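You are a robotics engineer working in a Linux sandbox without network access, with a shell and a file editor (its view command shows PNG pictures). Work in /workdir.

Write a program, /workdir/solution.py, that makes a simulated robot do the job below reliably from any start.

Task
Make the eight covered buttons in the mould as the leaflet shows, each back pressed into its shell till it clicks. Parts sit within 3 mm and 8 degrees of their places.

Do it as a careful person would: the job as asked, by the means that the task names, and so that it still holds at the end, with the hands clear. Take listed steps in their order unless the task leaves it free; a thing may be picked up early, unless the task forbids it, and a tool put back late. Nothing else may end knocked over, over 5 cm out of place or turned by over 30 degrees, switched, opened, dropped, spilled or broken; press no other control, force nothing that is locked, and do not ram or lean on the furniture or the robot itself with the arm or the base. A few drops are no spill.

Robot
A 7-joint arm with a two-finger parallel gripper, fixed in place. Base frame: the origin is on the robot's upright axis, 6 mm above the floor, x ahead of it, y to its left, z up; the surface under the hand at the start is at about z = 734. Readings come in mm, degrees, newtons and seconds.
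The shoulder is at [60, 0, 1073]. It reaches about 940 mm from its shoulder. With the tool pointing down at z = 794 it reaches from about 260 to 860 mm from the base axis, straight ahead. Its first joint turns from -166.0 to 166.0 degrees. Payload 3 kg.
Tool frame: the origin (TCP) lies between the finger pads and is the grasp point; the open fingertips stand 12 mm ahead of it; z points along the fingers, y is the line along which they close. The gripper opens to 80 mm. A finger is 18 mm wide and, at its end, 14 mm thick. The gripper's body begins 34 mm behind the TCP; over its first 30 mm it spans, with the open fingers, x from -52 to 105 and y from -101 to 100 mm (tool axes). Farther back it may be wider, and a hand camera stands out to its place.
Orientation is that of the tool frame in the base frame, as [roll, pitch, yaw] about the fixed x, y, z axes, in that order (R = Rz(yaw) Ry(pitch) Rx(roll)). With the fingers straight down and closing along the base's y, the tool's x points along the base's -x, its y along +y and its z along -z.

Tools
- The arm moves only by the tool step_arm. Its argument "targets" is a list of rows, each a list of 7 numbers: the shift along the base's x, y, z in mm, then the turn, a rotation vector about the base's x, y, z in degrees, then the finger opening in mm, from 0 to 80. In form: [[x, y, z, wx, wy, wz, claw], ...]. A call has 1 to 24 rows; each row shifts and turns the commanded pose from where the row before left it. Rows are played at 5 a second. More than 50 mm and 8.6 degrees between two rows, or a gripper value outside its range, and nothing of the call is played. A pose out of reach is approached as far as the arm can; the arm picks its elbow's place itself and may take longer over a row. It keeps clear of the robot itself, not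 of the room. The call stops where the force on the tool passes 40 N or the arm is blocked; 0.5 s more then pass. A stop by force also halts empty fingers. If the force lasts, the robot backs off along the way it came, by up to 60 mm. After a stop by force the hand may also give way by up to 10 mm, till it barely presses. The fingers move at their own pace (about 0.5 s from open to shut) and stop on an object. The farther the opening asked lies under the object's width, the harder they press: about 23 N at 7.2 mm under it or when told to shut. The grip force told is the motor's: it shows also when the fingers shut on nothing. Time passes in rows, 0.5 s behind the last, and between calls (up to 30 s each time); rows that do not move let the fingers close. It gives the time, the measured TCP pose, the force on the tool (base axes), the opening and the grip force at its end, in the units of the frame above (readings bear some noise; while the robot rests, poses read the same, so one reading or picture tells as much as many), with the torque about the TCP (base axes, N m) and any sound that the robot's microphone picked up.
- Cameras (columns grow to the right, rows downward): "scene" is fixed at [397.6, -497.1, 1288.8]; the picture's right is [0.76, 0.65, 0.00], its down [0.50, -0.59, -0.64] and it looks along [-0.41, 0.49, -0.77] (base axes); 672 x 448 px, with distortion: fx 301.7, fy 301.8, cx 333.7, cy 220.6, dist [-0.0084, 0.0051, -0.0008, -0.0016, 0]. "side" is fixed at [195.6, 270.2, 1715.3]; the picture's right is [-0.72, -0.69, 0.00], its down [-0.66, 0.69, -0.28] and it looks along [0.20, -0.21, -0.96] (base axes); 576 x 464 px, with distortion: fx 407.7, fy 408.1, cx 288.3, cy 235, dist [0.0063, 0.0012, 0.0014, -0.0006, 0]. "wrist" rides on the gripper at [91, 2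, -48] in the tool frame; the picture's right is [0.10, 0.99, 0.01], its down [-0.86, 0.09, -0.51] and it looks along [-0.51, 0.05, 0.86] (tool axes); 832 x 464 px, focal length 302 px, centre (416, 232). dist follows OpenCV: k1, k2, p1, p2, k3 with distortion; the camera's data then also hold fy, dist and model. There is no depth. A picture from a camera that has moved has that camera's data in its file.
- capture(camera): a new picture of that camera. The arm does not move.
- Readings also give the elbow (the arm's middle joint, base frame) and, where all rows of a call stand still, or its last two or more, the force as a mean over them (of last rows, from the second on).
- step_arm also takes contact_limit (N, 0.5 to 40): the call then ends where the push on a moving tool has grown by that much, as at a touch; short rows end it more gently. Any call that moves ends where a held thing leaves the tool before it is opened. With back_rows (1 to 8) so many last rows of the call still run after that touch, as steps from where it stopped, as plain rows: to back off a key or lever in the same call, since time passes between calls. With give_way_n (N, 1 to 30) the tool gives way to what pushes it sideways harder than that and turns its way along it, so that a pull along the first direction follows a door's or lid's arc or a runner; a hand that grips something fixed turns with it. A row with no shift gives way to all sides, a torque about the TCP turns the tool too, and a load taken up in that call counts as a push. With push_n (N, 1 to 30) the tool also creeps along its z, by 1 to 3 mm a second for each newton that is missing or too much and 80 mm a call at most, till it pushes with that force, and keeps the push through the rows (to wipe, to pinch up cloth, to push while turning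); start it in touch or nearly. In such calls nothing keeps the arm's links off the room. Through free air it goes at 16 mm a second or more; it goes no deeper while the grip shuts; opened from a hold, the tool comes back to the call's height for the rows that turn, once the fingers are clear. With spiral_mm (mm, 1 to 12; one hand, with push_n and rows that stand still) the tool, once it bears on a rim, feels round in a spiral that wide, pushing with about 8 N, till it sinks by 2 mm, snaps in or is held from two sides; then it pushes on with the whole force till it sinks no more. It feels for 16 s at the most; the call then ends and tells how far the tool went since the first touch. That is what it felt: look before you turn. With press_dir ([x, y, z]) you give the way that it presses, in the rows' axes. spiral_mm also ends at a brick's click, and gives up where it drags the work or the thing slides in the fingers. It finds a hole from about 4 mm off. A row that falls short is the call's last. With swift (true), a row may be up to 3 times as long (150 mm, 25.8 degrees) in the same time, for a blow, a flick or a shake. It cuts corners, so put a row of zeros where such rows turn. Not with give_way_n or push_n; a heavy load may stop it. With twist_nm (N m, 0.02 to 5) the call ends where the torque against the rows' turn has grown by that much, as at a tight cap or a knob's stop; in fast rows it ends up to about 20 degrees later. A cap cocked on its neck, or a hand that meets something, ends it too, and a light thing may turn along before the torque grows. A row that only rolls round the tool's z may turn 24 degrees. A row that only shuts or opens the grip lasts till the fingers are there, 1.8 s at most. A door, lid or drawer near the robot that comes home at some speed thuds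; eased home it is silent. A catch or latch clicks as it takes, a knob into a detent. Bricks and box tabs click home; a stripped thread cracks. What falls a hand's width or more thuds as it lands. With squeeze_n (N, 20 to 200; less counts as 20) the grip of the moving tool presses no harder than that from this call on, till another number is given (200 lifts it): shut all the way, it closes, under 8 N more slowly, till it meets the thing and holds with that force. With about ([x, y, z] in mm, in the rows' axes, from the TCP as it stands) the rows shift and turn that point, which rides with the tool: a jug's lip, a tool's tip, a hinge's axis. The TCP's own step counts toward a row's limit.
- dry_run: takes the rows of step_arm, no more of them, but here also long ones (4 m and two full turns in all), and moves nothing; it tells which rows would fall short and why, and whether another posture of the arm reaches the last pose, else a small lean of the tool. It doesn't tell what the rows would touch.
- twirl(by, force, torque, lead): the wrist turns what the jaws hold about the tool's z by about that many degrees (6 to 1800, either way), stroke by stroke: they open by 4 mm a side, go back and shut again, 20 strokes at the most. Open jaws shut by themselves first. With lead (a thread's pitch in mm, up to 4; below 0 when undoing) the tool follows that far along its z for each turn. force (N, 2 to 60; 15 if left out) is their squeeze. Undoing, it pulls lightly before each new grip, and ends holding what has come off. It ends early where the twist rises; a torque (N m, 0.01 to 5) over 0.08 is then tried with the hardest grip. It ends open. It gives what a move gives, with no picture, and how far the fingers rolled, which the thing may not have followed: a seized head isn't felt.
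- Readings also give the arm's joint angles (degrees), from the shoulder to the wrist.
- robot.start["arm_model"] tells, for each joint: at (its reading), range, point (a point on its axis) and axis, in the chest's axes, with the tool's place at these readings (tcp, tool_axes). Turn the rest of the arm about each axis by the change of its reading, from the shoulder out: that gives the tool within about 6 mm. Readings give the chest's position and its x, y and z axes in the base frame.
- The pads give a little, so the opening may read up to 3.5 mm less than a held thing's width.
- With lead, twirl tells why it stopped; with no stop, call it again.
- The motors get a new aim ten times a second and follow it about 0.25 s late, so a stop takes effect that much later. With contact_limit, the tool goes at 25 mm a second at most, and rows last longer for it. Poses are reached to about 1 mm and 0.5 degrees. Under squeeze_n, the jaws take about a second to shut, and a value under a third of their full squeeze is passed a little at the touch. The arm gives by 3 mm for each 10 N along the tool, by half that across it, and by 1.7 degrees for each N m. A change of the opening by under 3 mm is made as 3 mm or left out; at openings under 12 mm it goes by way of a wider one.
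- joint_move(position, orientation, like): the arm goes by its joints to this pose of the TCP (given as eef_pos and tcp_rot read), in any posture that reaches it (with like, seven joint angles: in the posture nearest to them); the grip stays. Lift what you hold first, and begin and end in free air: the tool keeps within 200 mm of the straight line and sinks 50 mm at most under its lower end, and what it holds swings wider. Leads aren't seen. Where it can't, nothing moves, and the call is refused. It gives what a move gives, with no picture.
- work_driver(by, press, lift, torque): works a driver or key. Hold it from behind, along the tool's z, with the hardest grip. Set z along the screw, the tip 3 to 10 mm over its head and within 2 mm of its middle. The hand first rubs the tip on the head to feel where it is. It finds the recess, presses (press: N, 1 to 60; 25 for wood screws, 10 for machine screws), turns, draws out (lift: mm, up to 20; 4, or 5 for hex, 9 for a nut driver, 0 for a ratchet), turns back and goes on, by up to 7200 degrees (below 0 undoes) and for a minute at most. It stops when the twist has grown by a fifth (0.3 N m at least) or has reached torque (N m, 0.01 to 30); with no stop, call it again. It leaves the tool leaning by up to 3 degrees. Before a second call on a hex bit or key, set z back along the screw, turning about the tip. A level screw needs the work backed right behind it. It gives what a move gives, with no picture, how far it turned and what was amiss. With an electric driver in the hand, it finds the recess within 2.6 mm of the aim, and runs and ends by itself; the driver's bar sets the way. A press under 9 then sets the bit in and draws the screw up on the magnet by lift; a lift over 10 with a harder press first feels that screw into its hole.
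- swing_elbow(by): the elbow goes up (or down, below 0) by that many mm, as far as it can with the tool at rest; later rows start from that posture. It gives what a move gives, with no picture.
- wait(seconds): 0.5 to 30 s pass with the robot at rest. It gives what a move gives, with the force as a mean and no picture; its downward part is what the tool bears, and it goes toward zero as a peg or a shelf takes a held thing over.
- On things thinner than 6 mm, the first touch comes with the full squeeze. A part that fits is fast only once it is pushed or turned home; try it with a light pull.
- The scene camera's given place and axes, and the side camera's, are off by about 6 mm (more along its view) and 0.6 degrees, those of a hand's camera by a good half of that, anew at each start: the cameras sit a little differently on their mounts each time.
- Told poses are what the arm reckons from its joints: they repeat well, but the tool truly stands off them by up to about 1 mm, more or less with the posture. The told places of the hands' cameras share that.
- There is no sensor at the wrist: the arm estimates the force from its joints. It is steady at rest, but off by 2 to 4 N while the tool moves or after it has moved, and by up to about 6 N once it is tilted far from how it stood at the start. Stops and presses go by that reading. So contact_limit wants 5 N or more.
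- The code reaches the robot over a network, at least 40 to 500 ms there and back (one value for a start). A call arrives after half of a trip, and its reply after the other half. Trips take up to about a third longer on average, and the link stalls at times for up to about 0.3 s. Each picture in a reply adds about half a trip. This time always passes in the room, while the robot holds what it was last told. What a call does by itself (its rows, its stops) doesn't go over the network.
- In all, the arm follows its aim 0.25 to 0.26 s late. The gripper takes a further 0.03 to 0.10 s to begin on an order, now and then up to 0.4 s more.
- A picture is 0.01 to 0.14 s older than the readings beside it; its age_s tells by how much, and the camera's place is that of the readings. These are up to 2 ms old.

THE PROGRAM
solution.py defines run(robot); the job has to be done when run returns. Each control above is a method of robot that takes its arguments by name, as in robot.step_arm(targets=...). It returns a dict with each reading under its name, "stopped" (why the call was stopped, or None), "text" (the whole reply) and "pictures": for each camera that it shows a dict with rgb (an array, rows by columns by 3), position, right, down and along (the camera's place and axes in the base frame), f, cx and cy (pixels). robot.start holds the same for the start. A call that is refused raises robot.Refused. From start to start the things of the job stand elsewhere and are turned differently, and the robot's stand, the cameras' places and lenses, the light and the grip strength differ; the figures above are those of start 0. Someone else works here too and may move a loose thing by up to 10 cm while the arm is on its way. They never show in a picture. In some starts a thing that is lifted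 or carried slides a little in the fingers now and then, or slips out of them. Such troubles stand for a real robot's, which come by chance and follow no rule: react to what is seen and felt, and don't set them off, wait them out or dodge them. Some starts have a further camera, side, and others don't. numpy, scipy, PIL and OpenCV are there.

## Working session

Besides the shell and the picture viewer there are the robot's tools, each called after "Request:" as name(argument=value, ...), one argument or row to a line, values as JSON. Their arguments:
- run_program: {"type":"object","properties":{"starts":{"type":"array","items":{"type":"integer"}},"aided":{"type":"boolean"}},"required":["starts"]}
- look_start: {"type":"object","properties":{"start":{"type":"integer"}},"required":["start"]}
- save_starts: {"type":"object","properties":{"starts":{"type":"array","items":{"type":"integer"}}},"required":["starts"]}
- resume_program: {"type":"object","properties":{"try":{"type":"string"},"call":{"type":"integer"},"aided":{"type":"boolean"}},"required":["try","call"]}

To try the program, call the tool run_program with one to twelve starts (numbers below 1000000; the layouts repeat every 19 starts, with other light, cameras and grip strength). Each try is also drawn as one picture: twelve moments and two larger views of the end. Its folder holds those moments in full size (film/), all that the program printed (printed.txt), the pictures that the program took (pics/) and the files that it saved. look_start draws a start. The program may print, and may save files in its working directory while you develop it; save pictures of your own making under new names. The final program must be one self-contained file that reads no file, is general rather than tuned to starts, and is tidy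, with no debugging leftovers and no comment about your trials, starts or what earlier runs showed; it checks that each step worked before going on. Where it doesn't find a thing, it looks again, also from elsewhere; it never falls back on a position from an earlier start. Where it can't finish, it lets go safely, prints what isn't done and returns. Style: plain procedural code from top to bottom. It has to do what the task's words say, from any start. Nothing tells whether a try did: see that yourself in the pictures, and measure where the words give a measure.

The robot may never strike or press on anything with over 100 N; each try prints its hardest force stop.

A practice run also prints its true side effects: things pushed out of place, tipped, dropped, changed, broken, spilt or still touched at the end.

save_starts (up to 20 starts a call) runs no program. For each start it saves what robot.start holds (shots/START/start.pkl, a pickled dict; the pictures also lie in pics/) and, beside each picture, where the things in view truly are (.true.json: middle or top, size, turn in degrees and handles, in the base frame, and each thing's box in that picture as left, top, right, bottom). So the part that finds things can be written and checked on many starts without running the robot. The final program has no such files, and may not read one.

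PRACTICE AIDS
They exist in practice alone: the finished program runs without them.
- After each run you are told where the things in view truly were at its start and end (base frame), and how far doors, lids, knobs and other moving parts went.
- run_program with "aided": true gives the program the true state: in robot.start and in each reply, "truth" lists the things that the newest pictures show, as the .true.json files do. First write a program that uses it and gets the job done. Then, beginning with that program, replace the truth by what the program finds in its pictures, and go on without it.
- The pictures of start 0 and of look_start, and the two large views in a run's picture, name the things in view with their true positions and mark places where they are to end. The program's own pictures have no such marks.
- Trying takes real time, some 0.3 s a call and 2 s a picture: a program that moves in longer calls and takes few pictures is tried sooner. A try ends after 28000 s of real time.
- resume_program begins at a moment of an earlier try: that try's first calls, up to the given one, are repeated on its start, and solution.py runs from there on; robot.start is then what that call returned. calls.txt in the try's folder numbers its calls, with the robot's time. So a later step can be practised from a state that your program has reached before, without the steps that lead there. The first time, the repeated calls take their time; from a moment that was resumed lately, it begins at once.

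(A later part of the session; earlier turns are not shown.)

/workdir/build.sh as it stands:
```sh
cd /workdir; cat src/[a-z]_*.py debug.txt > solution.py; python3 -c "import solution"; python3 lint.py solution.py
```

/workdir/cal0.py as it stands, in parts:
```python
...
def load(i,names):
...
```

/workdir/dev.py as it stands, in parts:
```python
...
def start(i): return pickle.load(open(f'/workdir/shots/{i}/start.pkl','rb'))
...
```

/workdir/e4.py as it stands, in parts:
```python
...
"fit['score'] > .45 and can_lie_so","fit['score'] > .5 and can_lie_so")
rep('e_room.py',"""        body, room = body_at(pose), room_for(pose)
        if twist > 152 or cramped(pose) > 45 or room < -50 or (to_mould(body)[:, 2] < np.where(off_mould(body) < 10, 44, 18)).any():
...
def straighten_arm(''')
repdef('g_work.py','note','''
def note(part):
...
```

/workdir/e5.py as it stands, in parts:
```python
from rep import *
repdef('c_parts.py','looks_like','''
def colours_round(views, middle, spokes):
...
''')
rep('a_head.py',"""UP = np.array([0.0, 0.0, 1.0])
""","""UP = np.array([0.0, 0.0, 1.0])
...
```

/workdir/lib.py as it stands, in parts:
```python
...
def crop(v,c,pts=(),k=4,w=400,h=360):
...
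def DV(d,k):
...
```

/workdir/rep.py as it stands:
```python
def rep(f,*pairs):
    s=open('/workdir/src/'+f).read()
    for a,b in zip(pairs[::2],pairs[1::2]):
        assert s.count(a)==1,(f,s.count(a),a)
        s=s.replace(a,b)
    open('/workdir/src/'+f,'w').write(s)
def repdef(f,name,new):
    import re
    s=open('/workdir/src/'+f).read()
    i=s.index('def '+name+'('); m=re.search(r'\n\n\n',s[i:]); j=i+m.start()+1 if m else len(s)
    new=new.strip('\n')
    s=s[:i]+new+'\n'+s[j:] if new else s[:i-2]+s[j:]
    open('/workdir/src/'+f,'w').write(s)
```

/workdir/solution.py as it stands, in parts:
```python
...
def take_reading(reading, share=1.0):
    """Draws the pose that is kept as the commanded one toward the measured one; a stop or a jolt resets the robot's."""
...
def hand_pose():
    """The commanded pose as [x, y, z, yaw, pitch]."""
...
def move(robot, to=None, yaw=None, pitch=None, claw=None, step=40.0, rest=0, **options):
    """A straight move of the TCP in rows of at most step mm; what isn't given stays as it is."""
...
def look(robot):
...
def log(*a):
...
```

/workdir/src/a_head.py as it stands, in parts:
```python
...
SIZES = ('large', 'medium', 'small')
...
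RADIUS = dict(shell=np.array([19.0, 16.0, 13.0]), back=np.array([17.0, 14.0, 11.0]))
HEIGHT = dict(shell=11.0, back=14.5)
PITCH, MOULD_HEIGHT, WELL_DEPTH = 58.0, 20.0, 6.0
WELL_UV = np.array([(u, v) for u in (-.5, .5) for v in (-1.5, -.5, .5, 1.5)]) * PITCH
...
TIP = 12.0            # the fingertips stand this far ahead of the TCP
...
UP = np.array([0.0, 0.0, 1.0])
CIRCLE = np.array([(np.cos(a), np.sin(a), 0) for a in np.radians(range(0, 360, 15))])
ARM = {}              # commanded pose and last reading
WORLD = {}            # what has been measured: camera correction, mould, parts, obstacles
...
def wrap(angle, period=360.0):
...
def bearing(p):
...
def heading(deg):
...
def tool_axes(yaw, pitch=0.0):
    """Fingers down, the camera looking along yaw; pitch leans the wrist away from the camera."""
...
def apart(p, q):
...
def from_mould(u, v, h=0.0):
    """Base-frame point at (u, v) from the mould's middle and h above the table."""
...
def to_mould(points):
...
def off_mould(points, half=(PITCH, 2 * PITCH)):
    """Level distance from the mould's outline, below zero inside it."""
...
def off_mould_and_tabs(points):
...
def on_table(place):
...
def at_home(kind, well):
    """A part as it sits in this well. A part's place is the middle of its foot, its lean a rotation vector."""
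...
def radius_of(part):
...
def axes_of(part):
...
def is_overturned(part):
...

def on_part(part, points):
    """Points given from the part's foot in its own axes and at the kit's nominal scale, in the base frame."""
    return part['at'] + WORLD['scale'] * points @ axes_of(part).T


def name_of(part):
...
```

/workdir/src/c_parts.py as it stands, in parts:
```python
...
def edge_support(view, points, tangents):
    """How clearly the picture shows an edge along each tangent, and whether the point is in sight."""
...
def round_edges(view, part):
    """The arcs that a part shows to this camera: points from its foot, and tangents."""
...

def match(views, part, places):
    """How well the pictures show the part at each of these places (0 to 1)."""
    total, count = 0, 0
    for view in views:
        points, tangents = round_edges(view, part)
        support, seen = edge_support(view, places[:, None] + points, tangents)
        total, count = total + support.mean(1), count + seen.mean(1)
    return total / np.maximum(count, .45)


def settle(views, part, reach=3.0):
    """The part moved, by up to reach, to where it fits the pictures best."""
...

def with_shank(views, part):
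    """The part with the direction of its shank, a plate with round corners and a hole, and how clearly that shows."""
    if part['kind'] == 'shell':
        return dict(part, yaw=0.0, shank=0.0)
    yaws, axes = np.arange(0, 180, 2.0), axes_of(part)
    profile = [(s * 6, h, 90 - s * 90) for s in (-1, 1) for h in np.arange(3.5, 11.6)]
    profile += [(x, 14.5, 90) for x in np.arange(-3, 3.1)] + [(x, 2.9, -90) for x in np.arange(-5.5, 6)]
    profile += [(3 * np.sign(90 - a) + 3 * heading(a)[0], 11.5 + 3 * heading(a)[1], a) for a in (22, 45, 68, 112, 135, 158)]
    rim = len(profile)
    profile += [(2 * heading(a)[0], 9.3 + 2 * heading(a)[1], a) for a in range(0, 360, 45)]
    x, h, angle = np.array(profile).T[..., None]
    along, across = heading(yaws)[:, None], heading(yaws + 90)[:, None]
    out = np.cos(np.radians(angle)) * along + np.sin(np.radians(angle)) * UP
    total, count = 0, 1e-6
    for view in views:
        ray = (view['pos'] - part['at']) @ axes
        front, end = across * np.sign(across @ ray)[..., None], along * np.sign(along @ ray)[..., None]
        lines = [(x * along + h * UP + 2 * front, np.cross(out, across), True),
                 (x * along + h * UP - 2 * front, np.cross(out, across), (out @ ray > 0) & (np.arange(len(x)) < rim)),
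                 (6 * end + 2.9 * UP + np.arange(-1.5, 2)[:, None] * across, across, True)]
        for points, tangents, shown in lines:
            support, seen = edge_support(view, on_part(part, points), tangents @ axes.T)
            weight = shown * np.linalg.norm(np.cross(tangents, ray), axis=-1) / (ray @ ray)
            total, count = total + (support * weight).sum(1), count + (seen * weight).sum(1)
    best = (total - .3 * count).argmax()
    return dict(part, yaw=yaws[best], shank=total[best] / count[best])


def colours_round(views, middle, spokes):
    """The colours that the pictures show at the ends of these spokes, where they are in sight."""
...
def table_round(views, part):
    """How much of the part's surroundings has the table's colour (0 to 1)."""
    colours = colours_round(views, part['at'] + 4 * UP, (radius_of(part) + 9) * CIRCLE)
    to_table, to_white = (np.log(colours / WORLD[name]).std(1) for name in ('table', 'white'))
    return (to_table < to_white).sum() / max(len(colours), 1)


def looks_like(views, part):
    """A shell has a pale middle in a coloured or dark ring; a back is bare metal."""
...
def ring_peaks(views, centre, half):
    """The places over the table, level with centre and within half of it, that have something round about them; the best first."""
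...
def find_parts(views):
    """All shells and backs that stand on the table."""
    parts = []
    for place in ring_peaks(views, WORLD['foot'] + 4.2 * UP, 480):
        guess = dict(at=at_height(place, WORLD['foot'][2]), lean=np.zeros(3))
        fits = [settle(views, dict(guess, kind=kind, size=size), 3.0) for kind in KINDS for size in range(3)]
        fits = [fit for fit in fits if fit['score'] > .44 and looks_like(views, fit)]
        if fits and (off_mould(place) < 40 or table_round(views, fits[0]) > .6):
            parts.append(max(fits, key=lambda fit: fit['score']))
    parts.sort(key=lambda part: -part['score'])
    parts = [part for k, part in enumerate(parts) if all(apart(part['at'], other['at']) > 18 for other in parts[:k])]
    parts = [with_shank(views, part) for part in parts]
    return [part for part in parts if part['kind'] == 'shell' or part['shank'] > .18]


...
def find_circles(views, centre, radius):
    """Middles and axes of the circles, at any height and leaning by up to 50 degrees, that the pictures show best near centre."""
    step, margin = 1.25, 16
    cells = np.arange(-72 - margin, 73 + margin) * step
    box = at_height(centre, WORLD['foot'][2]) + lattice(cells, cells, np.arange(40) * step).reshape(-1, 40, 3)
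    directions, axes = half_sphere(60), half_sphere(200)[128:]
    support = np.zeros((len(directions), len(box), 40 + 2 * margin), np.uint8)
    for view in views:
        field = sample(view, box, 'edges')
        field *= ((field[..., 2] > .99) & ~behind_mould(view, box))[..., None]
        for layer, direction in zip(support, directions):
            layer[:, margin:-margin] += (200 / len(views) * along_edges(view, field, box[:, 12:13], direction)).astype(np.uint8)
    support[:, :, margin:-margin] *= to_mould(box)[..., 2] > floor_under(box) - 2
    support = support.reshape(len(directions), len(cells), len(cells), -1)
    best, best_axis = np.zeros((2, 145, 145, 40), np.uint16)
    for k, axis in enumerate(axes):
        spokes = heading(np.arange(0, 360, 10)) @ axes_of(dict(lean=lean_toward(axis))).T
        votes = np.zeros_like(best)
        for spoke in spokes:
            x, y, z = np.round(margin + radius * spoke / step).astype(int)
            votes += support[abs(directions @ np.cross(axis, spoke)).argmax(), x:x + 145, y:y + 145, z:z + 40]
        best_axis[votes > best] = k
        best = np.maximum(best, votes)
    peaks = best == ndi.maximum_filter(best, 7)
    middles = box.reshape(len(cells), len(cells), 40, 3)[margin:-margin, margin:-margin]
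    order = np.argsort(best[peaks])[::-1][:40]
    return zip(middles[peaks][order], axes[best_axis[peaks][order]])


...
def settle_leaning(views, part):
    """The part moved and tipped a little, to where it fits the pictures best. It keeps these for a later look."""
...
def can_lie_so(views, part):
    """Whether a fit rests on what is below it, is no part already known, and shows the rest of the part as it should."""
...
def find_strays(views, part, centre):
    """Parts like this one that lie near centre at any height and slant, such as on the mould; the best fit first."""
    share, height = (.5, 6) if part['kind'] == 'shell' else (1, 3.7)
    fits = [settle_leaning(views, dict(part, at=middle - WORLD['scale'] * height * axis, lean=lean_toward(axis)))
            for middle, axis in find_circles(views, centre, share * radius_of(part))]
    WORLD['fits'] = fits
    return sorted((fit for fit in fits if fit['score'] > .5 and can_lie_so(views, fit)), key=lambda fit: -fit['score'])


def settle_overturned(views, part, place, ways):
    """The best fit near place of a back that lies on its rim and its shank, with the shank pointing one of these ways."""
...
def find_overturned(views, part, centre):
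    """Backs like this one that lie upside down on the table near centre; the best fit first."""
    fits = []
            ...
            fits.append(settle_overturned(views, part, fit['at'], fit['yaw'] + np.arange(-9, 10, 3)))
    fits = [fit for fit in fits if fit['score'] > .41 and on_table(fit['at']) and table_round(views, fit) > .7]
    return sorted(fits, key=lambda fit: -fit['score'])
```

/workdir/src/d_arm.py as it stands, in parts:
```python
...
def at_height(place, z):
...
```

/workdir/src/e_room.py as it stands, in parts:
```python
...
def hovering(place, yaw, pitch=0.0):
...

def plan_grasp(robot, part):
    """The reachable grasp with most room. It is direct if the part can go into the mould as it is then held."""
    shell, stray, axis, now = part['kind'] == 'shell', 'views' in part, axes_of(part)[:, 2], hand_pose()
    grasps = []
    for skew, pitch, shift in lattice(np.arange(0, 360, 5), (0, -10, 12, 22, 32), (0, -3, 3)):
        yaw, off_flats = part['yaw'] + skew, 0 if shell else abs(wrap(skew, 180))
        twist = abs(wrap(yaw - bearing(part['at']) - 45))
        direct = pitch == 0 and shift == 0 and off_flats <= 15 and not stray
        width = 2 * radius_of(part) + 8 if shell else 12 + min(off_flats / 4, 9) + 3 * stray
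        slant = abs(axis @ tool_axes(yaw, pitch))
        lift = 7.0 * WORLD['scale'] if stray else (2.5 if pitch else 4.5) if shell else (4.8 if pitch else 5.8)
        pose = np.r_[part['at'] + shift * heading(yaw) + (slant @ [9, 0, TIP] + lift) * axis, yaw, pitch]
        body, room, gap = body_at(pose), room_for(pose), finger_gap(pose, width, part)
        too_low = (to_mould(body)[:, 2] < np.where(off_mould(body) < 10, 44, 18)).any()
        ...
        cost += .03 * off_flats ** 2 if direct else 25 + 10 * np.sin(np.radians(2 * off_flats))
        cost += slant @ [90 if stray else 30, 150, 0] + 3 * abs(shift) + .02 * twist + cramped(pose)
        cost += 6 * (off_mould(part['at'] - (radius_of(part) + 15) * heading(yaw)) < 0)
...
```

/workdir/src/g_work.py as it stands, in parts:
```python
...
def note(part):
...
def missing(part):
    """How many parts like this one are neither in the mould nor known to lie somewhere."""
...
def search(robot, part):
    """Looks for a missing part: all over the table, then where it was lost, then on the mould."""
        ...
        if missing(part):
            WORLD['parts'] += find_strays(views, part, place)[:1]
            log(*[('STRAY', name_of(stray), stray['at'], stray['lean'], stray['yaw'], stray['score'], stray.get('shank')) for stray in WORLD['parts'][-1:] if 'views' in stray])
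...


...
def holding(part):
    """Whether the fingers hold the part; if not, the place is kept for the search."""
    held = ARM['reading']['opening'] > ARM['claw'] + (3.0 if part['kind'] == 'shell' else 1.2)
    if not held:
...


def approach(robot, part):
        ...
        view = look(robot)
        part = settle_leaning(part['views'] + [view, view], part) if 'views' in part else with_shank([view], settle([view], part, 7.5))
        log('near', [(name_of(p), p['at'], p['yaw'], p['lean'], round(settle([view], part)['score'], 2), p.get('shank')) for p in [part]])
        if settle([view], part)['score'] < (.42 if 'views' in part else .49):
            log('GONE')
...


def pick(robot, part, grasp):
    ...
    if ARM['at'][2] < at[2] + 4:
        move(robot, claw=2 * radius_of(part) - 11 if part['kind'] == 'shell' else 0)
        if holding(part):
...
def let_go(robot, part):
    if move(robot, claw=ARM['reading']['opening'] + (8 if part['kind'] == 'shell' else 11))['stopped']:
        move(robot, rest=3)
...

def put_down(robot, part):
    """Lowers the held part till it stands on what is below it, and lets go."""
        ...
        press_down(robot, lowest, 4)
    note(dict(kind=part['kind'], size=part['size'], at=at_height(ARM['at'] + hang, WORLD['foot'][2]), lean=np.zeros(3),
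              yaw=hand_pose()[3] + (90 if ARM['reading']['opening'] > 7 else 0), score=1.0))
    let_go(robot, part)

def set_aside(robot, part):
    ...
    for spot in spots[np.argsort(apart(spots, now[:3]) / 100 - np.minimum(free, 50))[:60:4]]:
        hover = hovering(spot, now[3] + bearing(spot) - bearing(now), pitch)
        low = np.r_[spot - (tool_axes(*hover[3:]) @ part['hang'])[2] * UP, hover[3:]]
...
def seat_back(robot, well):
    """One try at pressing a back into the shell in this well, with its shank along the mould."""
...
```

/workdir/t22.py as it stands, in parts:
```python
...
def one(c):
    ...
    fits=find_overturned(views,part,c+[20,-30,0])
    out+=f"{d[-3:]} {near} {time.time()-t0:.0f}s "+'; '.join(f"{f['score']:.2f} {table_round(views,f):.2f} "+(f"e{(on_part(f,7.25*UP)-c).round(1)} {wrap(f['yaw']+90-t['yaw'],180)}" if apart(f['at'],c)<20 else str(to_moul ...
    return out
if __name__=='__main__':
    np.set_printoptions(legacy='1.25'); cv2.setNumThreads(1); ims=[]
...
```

```bash
cd /workdir && cat > t24.py <<'E'
from lib import *
import time
from multiprocessing import Pool
def one(c):
    d,k,t=c; out=''; ims=[]
    views=[DV(d,k+j) for j in range(1,7)]; P=find_parts(views)
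    views=[DV(d,k+j) for j in range(7,11)]; WORLD['parts']=P; c=np.array(t['centre']); part=dict(kind='back',size=SIZES.index(t['name'].split()[0])); t0=time.time()
    fit=settle_overturned(views,part,c,range(0,360,15)); fit=settle_overturned(views,part,fit['at'],fit['yaw']+np.arange(-9,10,3))
    out=f"{d} {k} {t['name']} uv {to_mould(c).round()} tilt {t['tilt']} off {off_mould(c):.0f} score {fit['score']:.2f} tr {table_round(views,fit):.2f} e{(on_part(fit,7.25*UP)-c).round(1)} {wrap(fit['yaw']+90-t['yaw'],180)} like {looks_like(views,fit)} {fit['dbg']} peak {min([apart(p,c) for p in ring_peaks(views, at_height(c, WORLD['foot'][2] + 10), 130)]+[99]):.1f}"
    ims=[crop(v,c,[(fit['at']+round_edges(v,fit)[0][::2],(255,0,0))],k=3,w=200,h=170) for v in views]
    return out,np.hstack(ims)
if __name__=='__main__':
    np.set_printoptions(legacy='1.25'); cv2.setNumThreads(1); ims=[]
    with Pool(2) as p:
        for o,im in p.imap(one,pickle.load(open('ud.pkl','rb'))): print(o,flush=True); ims.append(im)
    from PIL import Image
    Image.fromarray(np.vstack([np.hstack(ims[i:i+2]) for i in range(0,8,2)]).astype(np.uint8)).save('pics/t.png')
E
python3 t24.py
```

```text
runs/015_start126 316 small button back uv [ 84. -77.   6.] tilt 131 off 21 score 0.50 tr 1.00 e[-0.9  0.4 -0.3] -1.0 like True [1.27 0.81 0.6  1.  ] peak 3.2
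runs/015_start127 244 medium button back uv [   2. -141.    6.] tilt 139 off 33 score 0.49 tr 0.95 e[-0.4  0.4 -0.3] 0.0 like True [0.78 0.85 0.62 0.95] peak 1.4
runs/015_start127 335 medium button back uv [-62.  83.   6.] tilt 139 off 8 score 0.59 tr 0.66 e[ 0.1 -0.4 -0.3] 1.0 like True [0.86 0.94 0.94 0.66] peak 2.2
runs/015_start128 112 large button back uv [ 74. -11.   6.] tilt 146 off 18 score 0.70 tr 0.62 e[-0.4 -0.1  0.3] -4.0 like True [1.15 0.96 0.61 0.62] peak 0.0
runs/015_start129 371 medium button back uv [ 34. 140.   7.] tilt 139 off 19 score 0.53 tr 1.00 e[-0.6  0.  -0.6] -5.0 like True [0.98 0.81 0.61 1.  ] peak 5.0
runs/017_start131 73 medium button back uv [106.  40.   6.] tilt 139 off 52 score 0.82 tr 1.00 e[ 0.1  0.9 -0.1] 2.0 like True [1.01 0.98 1.25 1.  ] peak 3.2
runs/017_start132 96 medium button back uv [-102.  -16.    6.] tilt 139 off 42 score 0.69 tr 1.00 e[ 0.9 -0.5  0.1] 0.0 like True [1.02 0.98 1.22 1.  ] peak 3.6
runs/019_start141 75 small button back uv [ -96. -155.    6.] tilt 131 off 62 score 0.45 tr 1.00 e[ 2.9 -1.1 -0.4] -15.0 like False [0.97 0.72 0.37 1.  ] peak 4.2
```

View /workdir/pics/t.png

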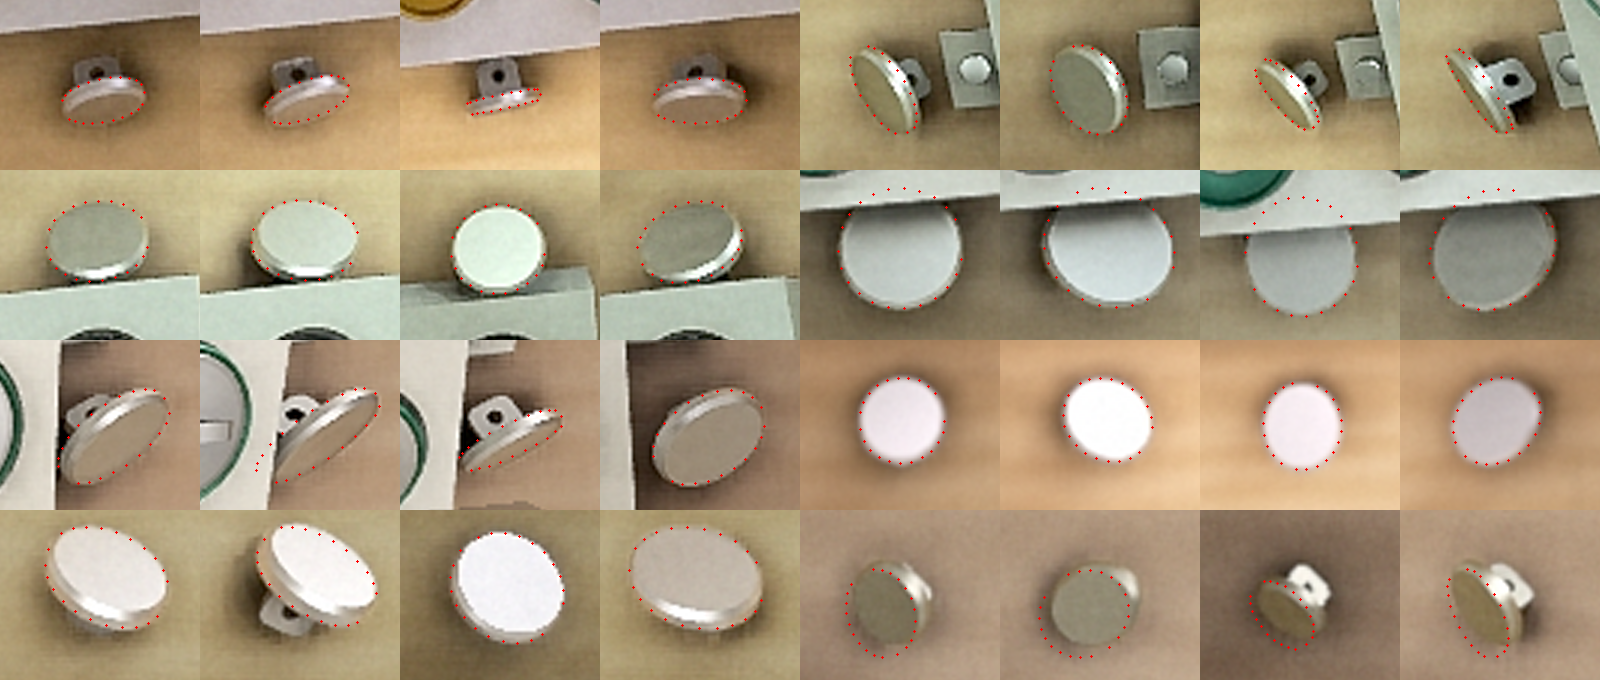

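```bash
cd /workdir && python3 - <<'E'
from rep import *
rep('a_head.py',"""PITCH, MOULD_HEIGHT""","""# A back's shank is a plate with round corners and a hole: place along it, height and direction of the normal.
SHANK_RIM = ([(side * 6, h, 90 - side * 90) for side in (-1, 1) for h in np.arange(3.5, 11.6)]
             + [(x, 14.5, 90) for x in np.arange(-3, 3.1)] + [(x, 2.9, -90) for x in np.arange(-5.5, 6)]
             + [(3 * np.sign(90 - a) + 3 * np.cos(np.radians(a)), 11.5 + 3 * np.sin(np.radians(a)), a)
                for a in (22, 45, 68, 112, 135, 158)])
SHANK = np.array(SHANK_RIM + [(2 * np.cos(np.radians(a)), 9.3 + 2 * np.sin(np.radians(a)), a) for a in range(0, 360, 45)])
PITCH, MOULD_HEIGHT""")
repdef('c_parts.py','with_shank','''def with_shank(views, part):
    """The part with the direction of its shank, and how clearly that shows."""
    if part['kind'] == 'shell':
        return dict(part, yaw=0.0, shank=0.0)
    yaws, total, count = np.arange(0, 180, 2.0), 0, 1e-6
    for view in views:
        ray = view['pos'] - part['at']
        for points, tangents, shown in shank_edges(view, part, yaws):
            support, seen = edge_support(view, points, tangents)
            weight = shown * np.linalg.norm(np.cross(tangents, ray), axis=-1) / (ray @ ray)
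            total, count = total + (support * weight).sum(1), count + (seen * weight).sum(1)
    best = (total - .3 * count).argmax()
    return dict(part, yaw=yaws[best], shank=total[best] / count[best])
''')
rep('c_parts.py','''def match(views, part, places):''','''def shank_edges(view, part, yaws):
    """For each of these directions of a back's shank: points, tangents and visibility of its near face, far face and end."""
    axes = axes_of(part)
    ray = (view['pos'] - part['at']) @ axes
    x, h, angle = SHANK.T[..., None]
    along, across = heading(yaws)[:, None], heading(yaws + 90)[:, None]
    out = np.cos(np.radians(angle)) * along + np.sin(np.radians(angle)) * UP
    front, end = across * np.sign(across @ ray)[..., None], along * np.sign(along @ ray)[..., None]
    near = x * along + h * UP + 2 * front
    past_disc = (ray[2] > 0) | (apart(near + ray * (h - 1.5) / (abs(ray[2]) + 1e-6), 0) > RADIUS['back'][part['size']] + 1)
    lines = [(near, np.cross(out, across), past_disc),
             (near - 4 * front, np.cross(out, across), (out @ ray > 0) & (np.arange(len(x)) < len(SHANK_RIM))),
             (6 * end + 2.9 * UP + np.arange(-1.5, 2)[:, None] * across, across, True)]
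    return [(on_part(part, points), tangents @ axes.T, shown) for points, tangents, shown in lines]


def match(views, part, places):''',
'''        points, tangents = round_edges(view, part)
''','''        points, tangents = round_edges(view, part)
        if is_overturned(part):
            face, along, shown = shank_edges(view, part, np.array([part['yaw']]))[0]
            points, tangents = np.r_[points, face[shown][::2] - part['at']], np.r_[tangents, along[shown][::2]]
''',
'''    colours = colours_round(views, part['at'] + 4 * UP, (radius_of(part) + 9) * CIRCLE)
''','''    middle, spokes = at_height(part['at'], WORLD['foot'][2] + 4), (radius_of(part) + 9) * CIRCLE
    clear = off_mould_and_tabs(middle + spokes)
    colours = colours_round(views, middle, spokes[clear >= min(6, clear.max())])
''',
"""        if fits and (off_mould(place) < 40 or table_round(views, fits[0]) > .6):""","""        if fits and table_round(views, fits[0]) > .6:""")
repdef('c_parts.py','settle_overturned','''def settle_overturned(views, part, place, yaws):
    """The best fit near place of a back that lies on its rim and its shank, tipped about one of these directions."""
    radius = RADIUS['back'][part['size']]
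    slope = np.arctan2(11, radius - 1.3)
    foot = at_height(place, WORLD['foot'][2] + WORLD['scale'] * (radius * np.sin(slope) + 3.3 * np.cos(slope)))
    fits = [settle(views, dict(part, at=foot, yaw=yaw, lean=(180 - np.degrees(slope)) * heading(yaw)), 7.5) for yaw in yaws]
    return dict(max(fits, key=lambda fit: fit['score']), views=views)
''')
E
sed -i "s/wrap(fit\['yaw'\]+90-t/wrap(fit['yaw']-t/" t24.py; sed -i "s/wrap(f\['yaw'\]+90-t/wrap(f['yaw']-t/" t22.py
sh build.sh; python3 t24.py; python3 t22.py; grep -n -E "^[0-9]+" runs/017_start132/calls.txt | sed -n '1,3p'; grep "picture 10[5-7]$" runs/017_start132/log.txt;  grep "picture 8[2-4]$" runs/017_start131/log.txt; grep "picture 8[4-6]$" runs/019_start141/log.txt; grep "picture 12[1-3]$" runs/015_start128/log.txt
```

```text
unused globals {'find_overturned'}
runs/015_start126 316 small button back uv [ 84. -77.   6.] tilt 131 off 21 score 0.48 tr 1.00 e[-0.8  0.2 -0.3] 2.0 like True [1.17 0.83 0.61 1.  ] peak 3.2
runs/015_start127 244 medium button back uv [   2. -141.    6.] tilt 139 off 33 score 0.51 tr 1.00 e[-0.2  0.4 -0.3] 0.0 like True [0.8  0.85 0.63 1.  ] peak 1.4
runs/015_start127 335 medium button back uv [-62.  83.   6.] tilt 139 off 8 score 0.58 tr 1.00 e[ 0.7 -0.4 -0.3] 4.0 like True [0.84 0.96 0.97 1.  ] peak 2.2
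runs/015_start128 112 large button back uv [ 74. -11.   6.] tilt 146 off 18 score 0.70 tr 0.95 e[-0.4 -0.1  0.3] -4.0 like True [1.15 0.96 0.61 0.95] peak 0.0
runs/015_start129 371 medium button back uv [ 34. 140.   7.] tilt 139 off 19 score 0.52 tr 1.00 e[-0.4 -0.4 -0.6] -2.0 like True [0.98 0.82 0.61 1.  ] peak 5.0
runs/017_start131 73 medium button back uv [106.  40.   6.] tilt 139 off 52 score 0.82 tr 0.97 e[ 0.1  0.9 -0.1] 2.0 like True [1.01 0.98 1.25 0.97] peak 3.2
runs/017_start132 96 medium button back uv [-102.  -16.    6.] tilt 139 off 42 score 0.64 tr 1.00 e[ 0.7 -0.5  0.1] 0.0 like True [1.03 0.98 1.22 1.  ] peak 3.6
runs/019_start141 75 small button back uv [ -96. -155.    6.] tilt 131 off 62 score 0.46 tr 1.00 e[-0.1  0.5 -0.4] 0.0 like True [0.75 0.85 0.51 1.  ] peak 4.2
126 [] 23s 0.48 1.00 e[-0.8  0.3 -0.3] 2.0
127 [] 14s 0.51 1.00 e[-0.3  0.3 -0.3] 0.0; 0.47 1.00 [ 66. -85.]
127 [] 7s 0.58 1.00 e[ 0.6 -0.5 -0.3] 4.0; 0.53 1.00 [-106.   -0.]
128 [] 11s 0.70 0.95 e[-0.4 -0.1  0.3] -4.0
129 [] 23s 0.52 1.00 e[-0.5 -0.2 -0.6] -2.0
131 [] 34s 0.82 0.97 e[ 0.1  0.8 -0.1] 2.0
132 [] 6s 0.64 1.00 e[ 0.8 -0.5  0.1] 0.0
141 [] 3s 0.46 1.00 e[-0.1  0.5 -0.4] 0.0
1:1 2.3 s step_arm
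2:2 4.0 s step_arm
3:3 5.7 s step_arm
1073    picture 105
1076    picture 106
1108    picture 107
736    picture 82
738    picture 83
772    picture 84
709    picture 84
712    picture 85
742    picture 86
883    picture 121
884    picture 122
916    picture 123
```

```bash
cd /workdir && python3 - <<'E'
from rep import *
rep('a_head.py','''def on_part(part, points):''','''def taken_by_rim(part):
    """A back that stands is gripped by its shank, anything else by its rim."""
    return part['kind'] == 'shell' or is_overturned(part)


def on_part(part, points):''')
rep('e_room.py','''def plan_grasp(robot, part):''','''def grip_pose(part, yaw, pitch, shift):
    """Where the hand grips the part at this yaw and pitch, and shift mm off its middle."""
    foot, axis = part['at'], axes_of(part)[:, 2]
    if is_overturned(part):
        foot, axis, lift = at_height(on_part(part, 1.5 * UP), WORLD['foot'][2]), UP, 4.0
    elif 'views' in part:
        lift = 7.0 * WORLD['scale']
    else:
        lift = dict(shell=(4.5, 2.5), back=(5.8, 4.8))[part['kind']][bool(pitch)]
    return np.r_[foot + shift * heading(yaw) + (abs(axis @ tool_axes(yaw, pitch)) @ [9, 0, TIP] + lift) * axis, yaw, pitch]


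def plan_grasp(robot, part):''',
'''    shell, stray, axis, now = part['kind'] == 'shell', 'views' in part''','''    by_rim, stray, axis, now = taken_by_rim(part), 'views' in part''',
'''0 if shell else abs(wrap(skew, 180))''','''0 if by_rim else abs(wrap(skew, 180))''',
'''+ 8 if shell else 12''','''+ 8 if by_rim else 12''',
'''        slant = abs(axis @ tool_axes(yaw, pitch))
        lift = 7.0 * WORLD['scale'] if stray else (2.5 if pitch else 4.5) if shell else (4.8 if pitch else 5.8)
        pose = np.r_[part['at'] + shift * heading(yaw) + (slant @ [9, 0, TIP] + lift) * axis, yaw, pitch]
''','''        pose, slant = grip_pose(part, yaw, pitch, shift), axis @ tool_axes(yaw, pitch) - [is_overturned(part), 0, 0]
''',
'''        cost += slant @ [90''','''        cost += abs(slant) @ [90''')
rep('g_work.py',
'''(3.0 if part['kind'] == 'shell' else 1.2)''','''(3.0 if taken_by_rim(part) else 1.2)''',
'''2 * radius_of(part) - 11 if part['kind'] == 'shell' else 0''','''2 * radius_of(part) - 11 if taken_by_rim(part) else 0''',
'''(8 if part['kind'] == 'shell' else 11)''','''(8 if taken_by_rim(part) else 11)''',
'''        part = settle_leaning(part['views'] + [view, view], part) if 'views' in part else with_shank([view], settle([view], part, 7.5))
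''','''        part = seen_again(view, part)
''',
'''        if settle([view], part)['score'] < (.42 if 'views' in part else .49):''','''        if settle([view], part)['score'] < (.36 if is_overturned(part) else .42 if 'views' in part else .49):''',
'''            WORLD['parts'] += find_strays(views, part, place)[:1]''','''            fits = find_strays(views, part, place) + (find_overturned(views, part, place) if part['kind'] == 'back' else [])
            WORLD['parts'] += sorted(fits, key=lambda fit: -fit['score'])[:1]''',
'''    note(dict(kind=part['kind'], size=part['size'], at=at_height(ARM['at'] + hang, WORLD['foot'][2]), lean=np.zeros(3),
              yaw=hand_pose()[3] + (90 if ARM['reading']['opening'] > 7 else 0), score=1.0))
''','''    if not is_overturned(part):
        note(dict(kind=part['kind'], size=part['size'], at=at_height(ARM['at'] + hang, WORLD['foot'][2]), lean=np.zeros(3),
                  yaw=hand_pose()[3] + (90 if ARM['reading']['opening'] > 7 else 0), score=1.0))
    elif part['axis'][0] > 0:
        roll_upright(robot, part)
    WORLD['lost'][name_of(part)] = [ARM['at']]
''',
'''def put_down(robot, part):''','''def roll_upright(robot, part):
    """Drags the rim of an overturned back over the table, so that it turns between the pads till its shank points up."""
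    look(robot)
    take_reading(move(robot, ARM['at'] + 20 * heading(hand_pose()[3]), step=1.5, push_n=10, press_dir=[0, 0, -1]))
    look(robot)


def put_down(robot, part):''',
'''        hover = hovering(spot, now[3] + bearing(spot) - bearing(now), pitch)''','''        hover = hovering(spot, bearing(spot) + (90 if is_overturned(part) else now[3] - bearing(now)), pitch)''')
rep('c_parts.py','''    return sorted((fit for fit in fits if fit['score'] > .5 and can_lie_so(views, fit)), key=lambda fit: -fit['score'])''','''    return [fit for fit in fits if fit['score'] > .5 and can_lie_so(views, fit)]''',
''' such as on the mould; the best fit first."""''',''' such as on the mould."""''',
''' near centre; the best fit first."""''',''' near centre."""''',
'''    fits = [fit for fit in fits if fit['score'] > .41 and on_table(fit['at']) and table_round(views, fit) > .7]
    return sorted(fits, key=lambda fit: -fit['score'])''','''    return [fit for fit in fits if fit['score'] > .41 and on_table(fit['at']) and table_round(views, fit) > .7]


def seen_again(view, part):
    """The part as it shows with one more picture, taken from right above it."""
    if is_overturned(part):
        return settle_overturned(part['views'] + [view, view], part, part['at'], part['yaw'] + np.arange(-9, 10, 3))
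    if 'views' in part:
        return settle_leaning(part['views'] + [view, view], part)
    return with_shank([view], settle([view], part, 7.5))''')
E
cat > dev_flip.txt <<'E'


_keep = keep
def keep(reply):
    _keep(reply)
    for t in reply.get('truth') or []:
        if 'back' in t['name'] and apart(t['centre'], ARM['at']) < 30 and off_mould(np.array(t['centre'])) > 0:
            log('      TRUE', t['name'], to_mould(np.array(t['centre'])).round(1), t['tilt'], t['yaw'])
def run(robot):
    ARM.update(at=np.zeros(3), axes=np.eye(3), claw=80.0, held=None)
    WORLD.update(pickle.load(open('/workdir/runs/%s/v%d.pkl' % CASE[:2], 'rb'))['world'], room=np.full((621, 621), 99.), in_vain=[], failed=[])
    take_reading(robot.start)
    well = [w for w in range(8) if WORLD['well_sizes'][w] == CASE[2] and WORLD['filled'][w] == 1][0]
    home = at_home('back', well)
    WORLD['lost'] = {name_of(home): [from_mould(*CASE[3])]}
    WORLD['parts'] = [p for p in WORLD['parts'] if apart(p['at'], from_mould(*CASE[3])) > 20]
    for k in range(3):
        print(k, missing(home))
        if missing(home):
            search(robot, home)
        over = [p for p in WORLD['parts'] if is_overturned(p)]
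        if not over:
            break
        seat_back(robot, well)
        look(robot)
E
for r in 017_start132:1076 017_start131:738 019_start141:712 015_start128:884; do awk -v t=${r#*:} '$2>t-1.5 && $2<t+5' runs/${r%:*}/calls.txt | tr '\n' ';'; echo; done
sh build.sh; (cat dev_flip.txt; echo "CASE=('017_start132',106,1,(-102,-16))") >> solution.py
```

```text
570 1075.6 s step_arm;571 1076.0 s capture;572 1077.6 s step_arm;573 1079.5 s step_arm;
472 738.4 s step_arm;473 738.5 s capture;474 740.7 s step_arm;475 742.5 s step_arm;
488 711.8 s step_arm;489 711.9 s capture;490 713.3 s step_arm;491 715.0 s step_arm;
569 882.6 s step_arm;570 882.7 s capture;571 884.2 s step_arm;572 884.3 s capture;573 886.0 s step_arm;574 887.8 s step_arm;
unused globals set()
unused local roll_upright {'part'}
```

Request:
resume_program(
  try="017_start132",
  call=573,
  aided=true,
)

```text
start 132: the program ran to its end; ended at 1235 s after 66 calls; force stops 0; side effects: none; picture: runs/022_start132/film.png
truly, at the start (base frame, mm): large button shell middle [420.0, 228.0, 740.0], turned -59.0 degrees; medium button shell middle [697.0, 416.0, 740.0], turned -93.0 degrees; large button shell middle [386.0, 288.0, 740.0], turned -119.0 degrees; small button shell middle [411.0, 359.0, 740.0], turned -126.0 degrees; medium button shell middle [481.0, -90.0, 740.0], turned -108.0 degrees; small button shell middle [605.0, 269.0, 740.0], turned -125.0 degrees; medium button shell middle [351.0, -192.0, 740.0], turned -80.0 degrees; large button shell middle [530.0, 363.0, 740.0], turned -101.0 degrees; large button back middle [460.0, 102.0, 742.0], turned 158.0 degrees; medium button back middle [464.0, -176.0, 742.0], turned -134.0 degrees; large button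 back middle [597.0, -58.0, 742.0], turned 177.0 degrees; small button back middle [417.0, -134.0, 742.0], turned -135.0 degrees; medium button back middle [579.0, -118.0, 742.0], turned 15.0 degrees; small button back middle [513.0, 316.0, 742.0], turned 144.0 degrees; medium button back middle [556.0, -212.0, 742.0], turned -96.0 degrees; large button back middle [641.0, 200.0, 742.0], turned -156.0 degrees
truly, at the end (base frame, mm): large button shell middle [581.0, 194.0, 754.0], turned -101.0 degrees; medium button shell middle [527.0, 72.0, 754.0], turned -13.0 degrees; large button shell middle [529.0, 13.0, 754.0], turned 105.0 degrees; small button shell middle [525.0, 132.0, 754.0], turned 122.0 degrees; medium button shell middle [584.0, 135.0, 754.0], turned -96.0 degrees; small button shell middle [589.0, 16.0, 754.0], turned -77.0 degrees; medium button shell middle [522.0, 191.0, 754.0], turned -157.0 degrees; large button shell middle [586.0, 74.0, 754.0], turned -133.0 degrees; large button back middle [529.0, 13.0, 763.0], turned 92.0 degrees; medium button back middle [430.0, 266.0, 742.0], turned -161.0 degrees; large button back middle [581.0, 194.0, 763.0], turned -88.0 degrees; small button back middle [417.0, -134.0, 742.0], turned -135.0 degrees; medium button back middle [527.0, 72.0, 763.0], turned 92.0 degrees; small button back middle [513.0, 316.0, 742.0], turned 144.0 degrees; medium button back middle [522.0, 191.0, 763.0], turned 92.0 degrees; large button back middle [586.0, 74.0, 763.0], turned -88.0 degrees
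0 1
1 1
```

```bash
cd /workdir && sed -n '/STRAY/,$p' runs/022_start132/log.txt | cut -c1-230 | grep -v picture | head -50
```

```text
1126 ('STRAY', 'medium back', array([450.18,  85.57, 746.72]), array([ 49.85, 129.86,   0.  ]), 69, 0.7149671912193298, None)
1126 plan {'pose': array([451.1,  85.2, 750.7, 159. ,   0. ]), 'width': 36.8, 'direct': False, 'cost': 59.5, 'gap': 20, 'room': 13.1}
1154    move [515.4 102.  802.7   2.2   0. ] 36.8 e [ 0.2  0.3 -0.2] [-1.6, -0.6, 1.2] 36.9  
1159    move [515.4 102.  802.7 159.    0. ] 36.8 e [-0.  -0.1 -0. ] [0.6, -0.5, 0.1] 36.9  
1163    move [451.1  85.2 802.7 159.    0. ] 36.8 e [-0.4  0.7 -0.1] [1.2, -1.7, -2.9] 36.9  
1163       TRUE medium button back [-102.1  -15.7    6.3] 139 -114.0
1163 near [('medium back', array([450.03,  85.57, 746.72]), 66, array([ 56.58, 127.08,   0.  ]), 0.47, None)]
1163 plan {'pose': array([451. ,  85.2, 750.7, 156. ,   0. ]), 'width': 36.8, 'direct': False, 'cost': 39.4, 'gap': 20, 'room': 12.7}
1165    move [451.   85.2 802.7 156.    0. ] 36.8 e [ 0.1  0.2 -0.1] [-0.9, 0.4, -2.7] 36.9  
1168    move [ 451.    85.2  768.7 -204.1    0. ] 36.8 e [-0.3 -0.2 -0.1] [0.5, 1.6, -1.0] 36.9  
1170    move [ 451.    85.2  750.7 -204.1    0. ] 36.8 e [-0.2  0.  -0. ] [-1.8, 0.9, -0.5] 36.9  
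1171    move [ 451.    85.1  750.8 -204.1    0. ] 17.8 e [-0.2 -0.   0. ] [-1.9, 0.8, -0.4] 27.6  
1173    move [ 451.    85.1  802.7 -204.1    0. ] 17.8 e [-0.2 -0.4 -0.4] [-1.1, -1.1, -2.4] 27.6  
1173 ASIDE False 27.6
1174    move [ 450.9   85.   802.7 -204.1    0. ] 17.8 e [ 0.1 -0.1  0.1] [-1.7, 0.1, -2.1] 27.6  
1178    move [ 515.4  102.   802.7 -204.1    0. ] 17.8 e [-0.   0.3 -0.3] [-0.6, -0.4, -0.3] 27.6  
1180    move [515.4 102.  802.7 119.5   0. ] 17.8 e [-0.1  0.2  0.3] [0.1, -1.4, -0.3] 27.6  
1187    move [439.8 249.3 802.7 119.5  32. ] 17.8 e [-0.2 -0.2  0.5] [0.9, -1.1, -2.9] 27.6  
1190    move [ 439.8  249.2  746.7 -240.5   32. ] 17.8 e [-0.1 -0.4  6.3] [0.1, 4.1, 0.3] 27.6 {'stopped in row 12': "the force on the tool changed by as much as was asked; the commanded pose now lies on the row's line, as far alo
1192    move [ 439.7  248.8  753.  -240.6   32. ] 17.8 e [0.2 0.  0. ] [-0.2, 4.3, 0.1] 27.6  
1194    move [ 439.7  248.8  751.  -240.6   32. ] 17.8 e [0.2 0.1 2. ] [-1.0, 3.3, 6.2] 27.6  
1194 pushed 6.1
1194       TRUE medium button back [-106.1  142.6   12.3] 108 -148.0
1198    move [ 429.9  266.2  751.  -240.6   32. ] 17.8 e [ 1.4 -0.5 -1.8] [1.2, -2.7, 9.2] 27.6  
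1198       TRUE medium button back [-114.5  159.9   14.3] 51 -157.0
1200    move [ 431.3  265.7  749.2 -240.6   32.3] 35.6 e [-0.1  0.1  0. ] [1.6, 2.9, -1.4] 35.6  
1202    move [ 431.3  265.7  802.7 -240.6   32.3] 35.6 e [-1.8  1.2 -3.9] [0.1, -0.1, -2.4] 35.6  
1202       TRUE medium button back [-119.2  167.1    7.3] 0 -161.0
1202 SEARCH medium back
1206    move [515.4 102.  949.7   2.2   8. ] 80.0 e [ 0.4 -0.3  0.1] [-0.8, 0.8, -2.5] 79.8  
1207    move [575.4 104.3 949.7   2.2   8. ] 80.0 e [ 0.6 -0.6  0.8] [-1.4, -0.5, -0.8] 79.8  
1211    move [566.7 334.1 949.7   2.2   8. ] 80.0 e [ 0.1 -1.1  0.5] [-3.8, 0.9, -1.8] 79.8  
1213    move [446.8 329.6 949.7   2.2  20. ] 80.0 e [ 0.2 -0.2  0.7] [-1.3, -1.7, 0.9] 79.8  
1216    move [455.5  99.7 949.7   2.2  20. ] 80.0 e [ 0.2 -0.8  0.1] [-0.5, 1.2, -1.4] 79.8  
1219    move [ 464.1 -130.1  949.7    2.2   20. ] 80.0 e [ 0.3  1.  -0.1] [-2.1, -1.4, -2.6] 79.8  
1222    move [ 584.1 -125.6  949.7    2.2    8. ] 80.0 e [-0.6 -0.3 -0. ] [-0.4, -0.2, -2.7] 79.8  
1226    move [515.4 102.  949.7   2.2   0. ] 80.0 e [ 0.5 -0.5  0.2] [0.9, -2.0, -1.3] 79.8  
1226 stock back 2 [ 417.25 -134.2   734.71] [-147. -232.    0.] 46.0 0.73 [0.74 0.99 1.17 1.  ]
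1226 stock back 1 [430.55 266.05 734.71] [-119.  167.    0.] 20.0 0.72 [0.82 0.96 1.31 1.  ]
1226 stock back 2 [513.1  315.5  734.71] [-34. 213.   0.] 142.0 0.65 [0.93 0.98 1.15 1.  ]
1235    move [515.5 101.9 802.7   2.1   0.1] 80.0 e [-0.  -0.8 -0.5] [-0.8, 0.2, 1.1] 79.8  
```

```bash
cd /workdir && sh build.sh; (cat dev_flip.txt; cat <<'E'
_run = run
def run(robot):
    global CASE
    t = robot.start['time']
    CASE = min([(715.0, ('019_start141',85,2,(-96,-155))), (887.8, ('015_start128',122,0,(74,-11))), (742.5, ('017_start131',83,1,(106,40))), (T126, ('015_start126',326,2,(84,-77))), (T129, ('015_start129',381,1,(34,140))), (T127, ('015_start127',254,1,(2,-141)))], key=lambda c: abs(c[0]-t))[1]
    _run(robot)
T126=T129=T127=0
E
) > dev_flip2.txt; cat dev_flip2.txt >> solution.py;  grep "picture 326$" runs/015_start126/log.txt; grep "picture 381$" runs/015_start129/log.txt; grep "picture 254$" runs/015_start127/log.txt
```

```text
unused globals set()
unused local roll_upright {'part'}
2438    picture 326
3092    picture 381
1834    picture 254
```

Request:
resume_program(
  try="019_start141",
  call=491,
  aided=true,
)

```text
start 141: the program ran to its end; ended at 851 s after 66 calls; force stops 0; side effects: none; picture: runs/023_start141/film.png
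truly, at the start (base frame, mm): large button shell middle [448.0, 309.0, 749.0], turned -66.0 degrees; medium button shell middle [518.0, 265.0, 749.0], turned -104.0 degrees; large button shell middle [372.0, 322.0, 749.0], turned -107.0 degrees; small button shell middle [289.0, 226.0, 749.0], turned -102.0 degrees; medium button shell middle [503.0, 314.0, 749.0], turned -130.0 degrees; small button shell middle [330.0, 217.0, 749.0], turned 121.0 degrees; medium button shell middle [281.0, 325.0, 749.0], turned -85.0 degrees; large button shell middle [573.0, 321.0, 749.0], turned 7.0 degrees; large button back middle [359.0, -17.0, 751.0], turned 3.0 degrees; medium button back middle [301.0, -114.0, 751.0], turned -61.0 degrees; large button back middle [245.0, 363.0, 751.0], turned -172.0 degrees; small button back middle [263.0, -24.0, 751.0], turned 158.0 degrees; medium button back middle [552.0, -32.0, 751.0], turned 22.0 degrees; small button back middle [471.0, -57.0, 751.0], turned 16.0 degrees; medium button back middle [516.0, -204.0, 751.0], turned -140.0 degrees; large button back middle [345.0, -156.0, 751.0], turned -8.0 degrees
truly, at the end (base frame, mm): large button shell middle [455.0, 208.0, 762.0], turned -71.0 degrees; medium button shell middle [401.0, 203.0, 762.0], turned -69.0 degrees; large button shell middle [416.0, 40.0, 762.0], turned -140.0 degrees; small button shell middle [470.0, 46.0, 762.0], turned 144.0 degrees; medium button shell middle [411.0, 95.0, 762.0], turned -175.0 degrees; small button shell middle [405.0, 149.0, 762.0], turned 41.0 degrees; medium button shell middle [460.0, 154.0, 762.0], turned 161.0 degrees; large button shell middle [465.0, 100.0, 762.0], turned 52.0 degrees; large button back middle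 [465.0, 100.0, 771.0], turned 96.0 degrees; medium button back middle [411.0, 95.0, 771.0], turned 96.0 degrees; large button back middle [455.0, 208.0, 771.0], turned 96.0 degrees; small button back middle [511.0, -47.0, 751.0], turned -15.0 degrees; medium button back middle [401.0, 203.0, 771.0], turned 96.0 degrees; small button back middle [405.0, 149.0, 771.0], turned 96.0 degrees; medium button back middle [460.0, 154.0, 771.0], turned 96.0 degrees; large button back middle [416.0, 40.0, 771.0], turned 96.0 degrees
0 1
1 1
```

Request:
resume_program(
  try="015_start128",
  call=574,
  aided=true,
)

```text
start 128: the program ran to its end; ended at 1024 s after 66 calls; force stops 0; side effects: none; picture: runs/024_start128/film.png
truly, at the start (base frame, mm): large button shell middle [217.0, 366.0, 753.0], turned -74.0 degrees; medium button shell middle [191.0, 464.0, 753.0], turned -46.0 degrees; large button shell middle [251.0, 604.0, 753.0], turned -80.0 degrees; small button shell middle [360.0, 647.0, 753.0], turned -31.0 degrees; medium button shell middle [415.0, 524.0, 753.0], turned -25.0 degrees; small button shell middle [675.0, 164.0, 753.0], turned 2.0 degrees; medium button shell middle [360.0, 492.0, 753.0], turned -55.0 degrees; large button shell middle [244.0, 433.0, 753.0], turned -62.0 degrees; large button back middle [161.0, 394.0, 754.0], turned -117.0 degrees; medium button back middle [467.0, 156.0, 754.0], turned -20.0 degrees; large button back middle [359.0, 58.0, 754.0], turned 158.0 degrees; small button back middle [320.0, 225.0, 754.0], turned -17.0 degrees; medium button back middle [496.0, 40.0, 754.0], turned 40.0 degrees; small button back middle [544.0, 165.0, 754.0], turned 98.0 degrees; medium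 button back middle [648.0, 242.0, 754.0], turned -93.0 degrees; large button back middle [399.0, 119.0, 754.0], turned -141.0 degrees
truly, at the end (base frame, mm): large button shell middle [443.0, 242.0, 766.0], turned -104.0 degrees; medium button shell middle [356.0, 386.0, 766.0], turned -155.0 degrees; large button shell middle [462.0, 319.0, 766.0], turned 157.0 degrees; small button shell middle [385.0, 339.0, 766.0], turned 45.0 degrees; medium button shell middle [414.0, 291.0, 766.0], turned 1.0 degrees; small button shell middle [491.0, 272.0, 766.0], turned -47.0 degrees; medium button shell middle [433.0, 368.0, 766.0], turned -86.0 degrees; large button shell middle [404.0, 416.0, 766.0], turned -104.0 degrees; large button back middle [161.0, 394.0, 754.0], turned -117.0 degrees; medium button back middle [467.0, 156.0, 754.0], turned -20.0 degrees; large button back middle [300.0, 312.0, 754.0], turned -140.0 degrees; small button back middle [320.0, 225.0, 754.0], turned -17.0 degrees; medium button back middle [496.0, 40.0, 754.0], turned 40.0 degrees; small button back middle [544.0, 165.0, 754.0], turned 98.0 degrees; medium button back middle [648.0, 242.0, 754.0], turned -93.0 degrees; large button back middle [443.0, 242.0, 775.0], turned 121.0 degrees
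0 1
1 1
```

```bash
cd /workdir && for s in 141 128; do d=$(ls -d runs/*_start$s | tail -1); echo $d; grep -E "STRAY|TRUE|plan|near|ASIDE|STOP|GONE|MISS|LOST|SEARCH|pushed|unreach" $d/log.txt | cut -c1-170 | head -40; done
```

```text
runs/023_start141
715 SEARCH small back
745       TRUE small button back [ -96.1 -154.5    5.7] 131 -126.0
750 ('STRAY', 'small back', array([358.97, -41.72, 754.11]), array([ -77.24, -106.31,    0.  ]), 234, 0.44995641708374023, None)
750 plan {'pose': array([358.1, -41.1, 760.3, 324. ,   0. ]), 'width': 28.7, 'direct': False, 'cost': 79.0, 'gap': 20, 'room': 21.6}
788       TRUE small button back [ -96.1 -154.5    5.7] 131 -126.0
788 near [('small back', array([359.27, -41.57, 754.11]), 237, array([ -71.57, -110.21,    0.  ]), 0.41, None)]
788 plan {'pose': array([358.4, -41. , 760.3, 327. ,   0. ]), 'width': 28.7, 'direct': False, 'cost': 58.7, 'gap': 20, 'room': 21.3}
797 ASIDE False 19.5
815    move [504.9 -70.3 758.   82.1  32. ] 9.7 e [0.4 0.5 2.1] [-0.3, -0.7, 0.7] 19.5 {'stopped in row 12': "the force on the tool changed by as much as was asked; the c
818 pushed 6.1
818       TRUE small button back [  48.3 -208.9    9.7] 100 -12.0
821       TRUE small button back [  53.  -191.3   10.7] 72 -12.0
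824       TRUE small button back [  58.4 -177.7    6.7] 0 -15.0
824 SEARCH small back
runs/024_start128
888 SEARCH large back
904       TRUE small button back [  18.3 -202.8    6. ] 0 98.0
918       TRUE large button back [ 73.7 -10.8   6. ] 146 -56.0
926 ('STRAY', 'large back', array([488.17, 355.97, 760.02]), array([-72.49, 125.56,   0.  ]), 120, 0.7029089733837097, None)
926 plan {'pose': array([488.9, 356.4, 764. , 210. ,   0. ]), 'width': 40.8, 'direct': False, 'cost': 77.7, 'gap': 4.0, 'room': 3.0}
968       TRUE large button back [ 73.7 -10.8   6. ] 146 -56.0
968 near [('large back', array([488.02, 356.12, 760.02]), 120, array([-72.49, 125.56,   0.  ]), 0.5, None)]
968 plan {'pose': array([488.7, 356.5, 764. , 210. ,   0. ]), 'width': 40.8, 'direct': False, 'cost': 57.8, 'gap': 3.9, 'room': 3.0}
976 ASIDE False 31.5
989    move [ 313.6  297.8  760.  -226.5   32. ] 21.8 e [ 0.5 -0.   7.5] [1.0, -0.1, -0.9] 31.5 {'stopped in row 12': "the force on the tool changed by as much as was ask
992 pushed 6.8
992       TRUE large button back [-107.6   21.8   13. ] 117 -132.0
995       TRUE large button back [-111.    41.3   16. ] 56 -135.0
998       TRUE large button back [-114.4   49.2    6. ] 0 -140.0
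998 SEARCH large back
1012       TRUE small button back [  18.3 -202.8    6. ] 0 98.0
```

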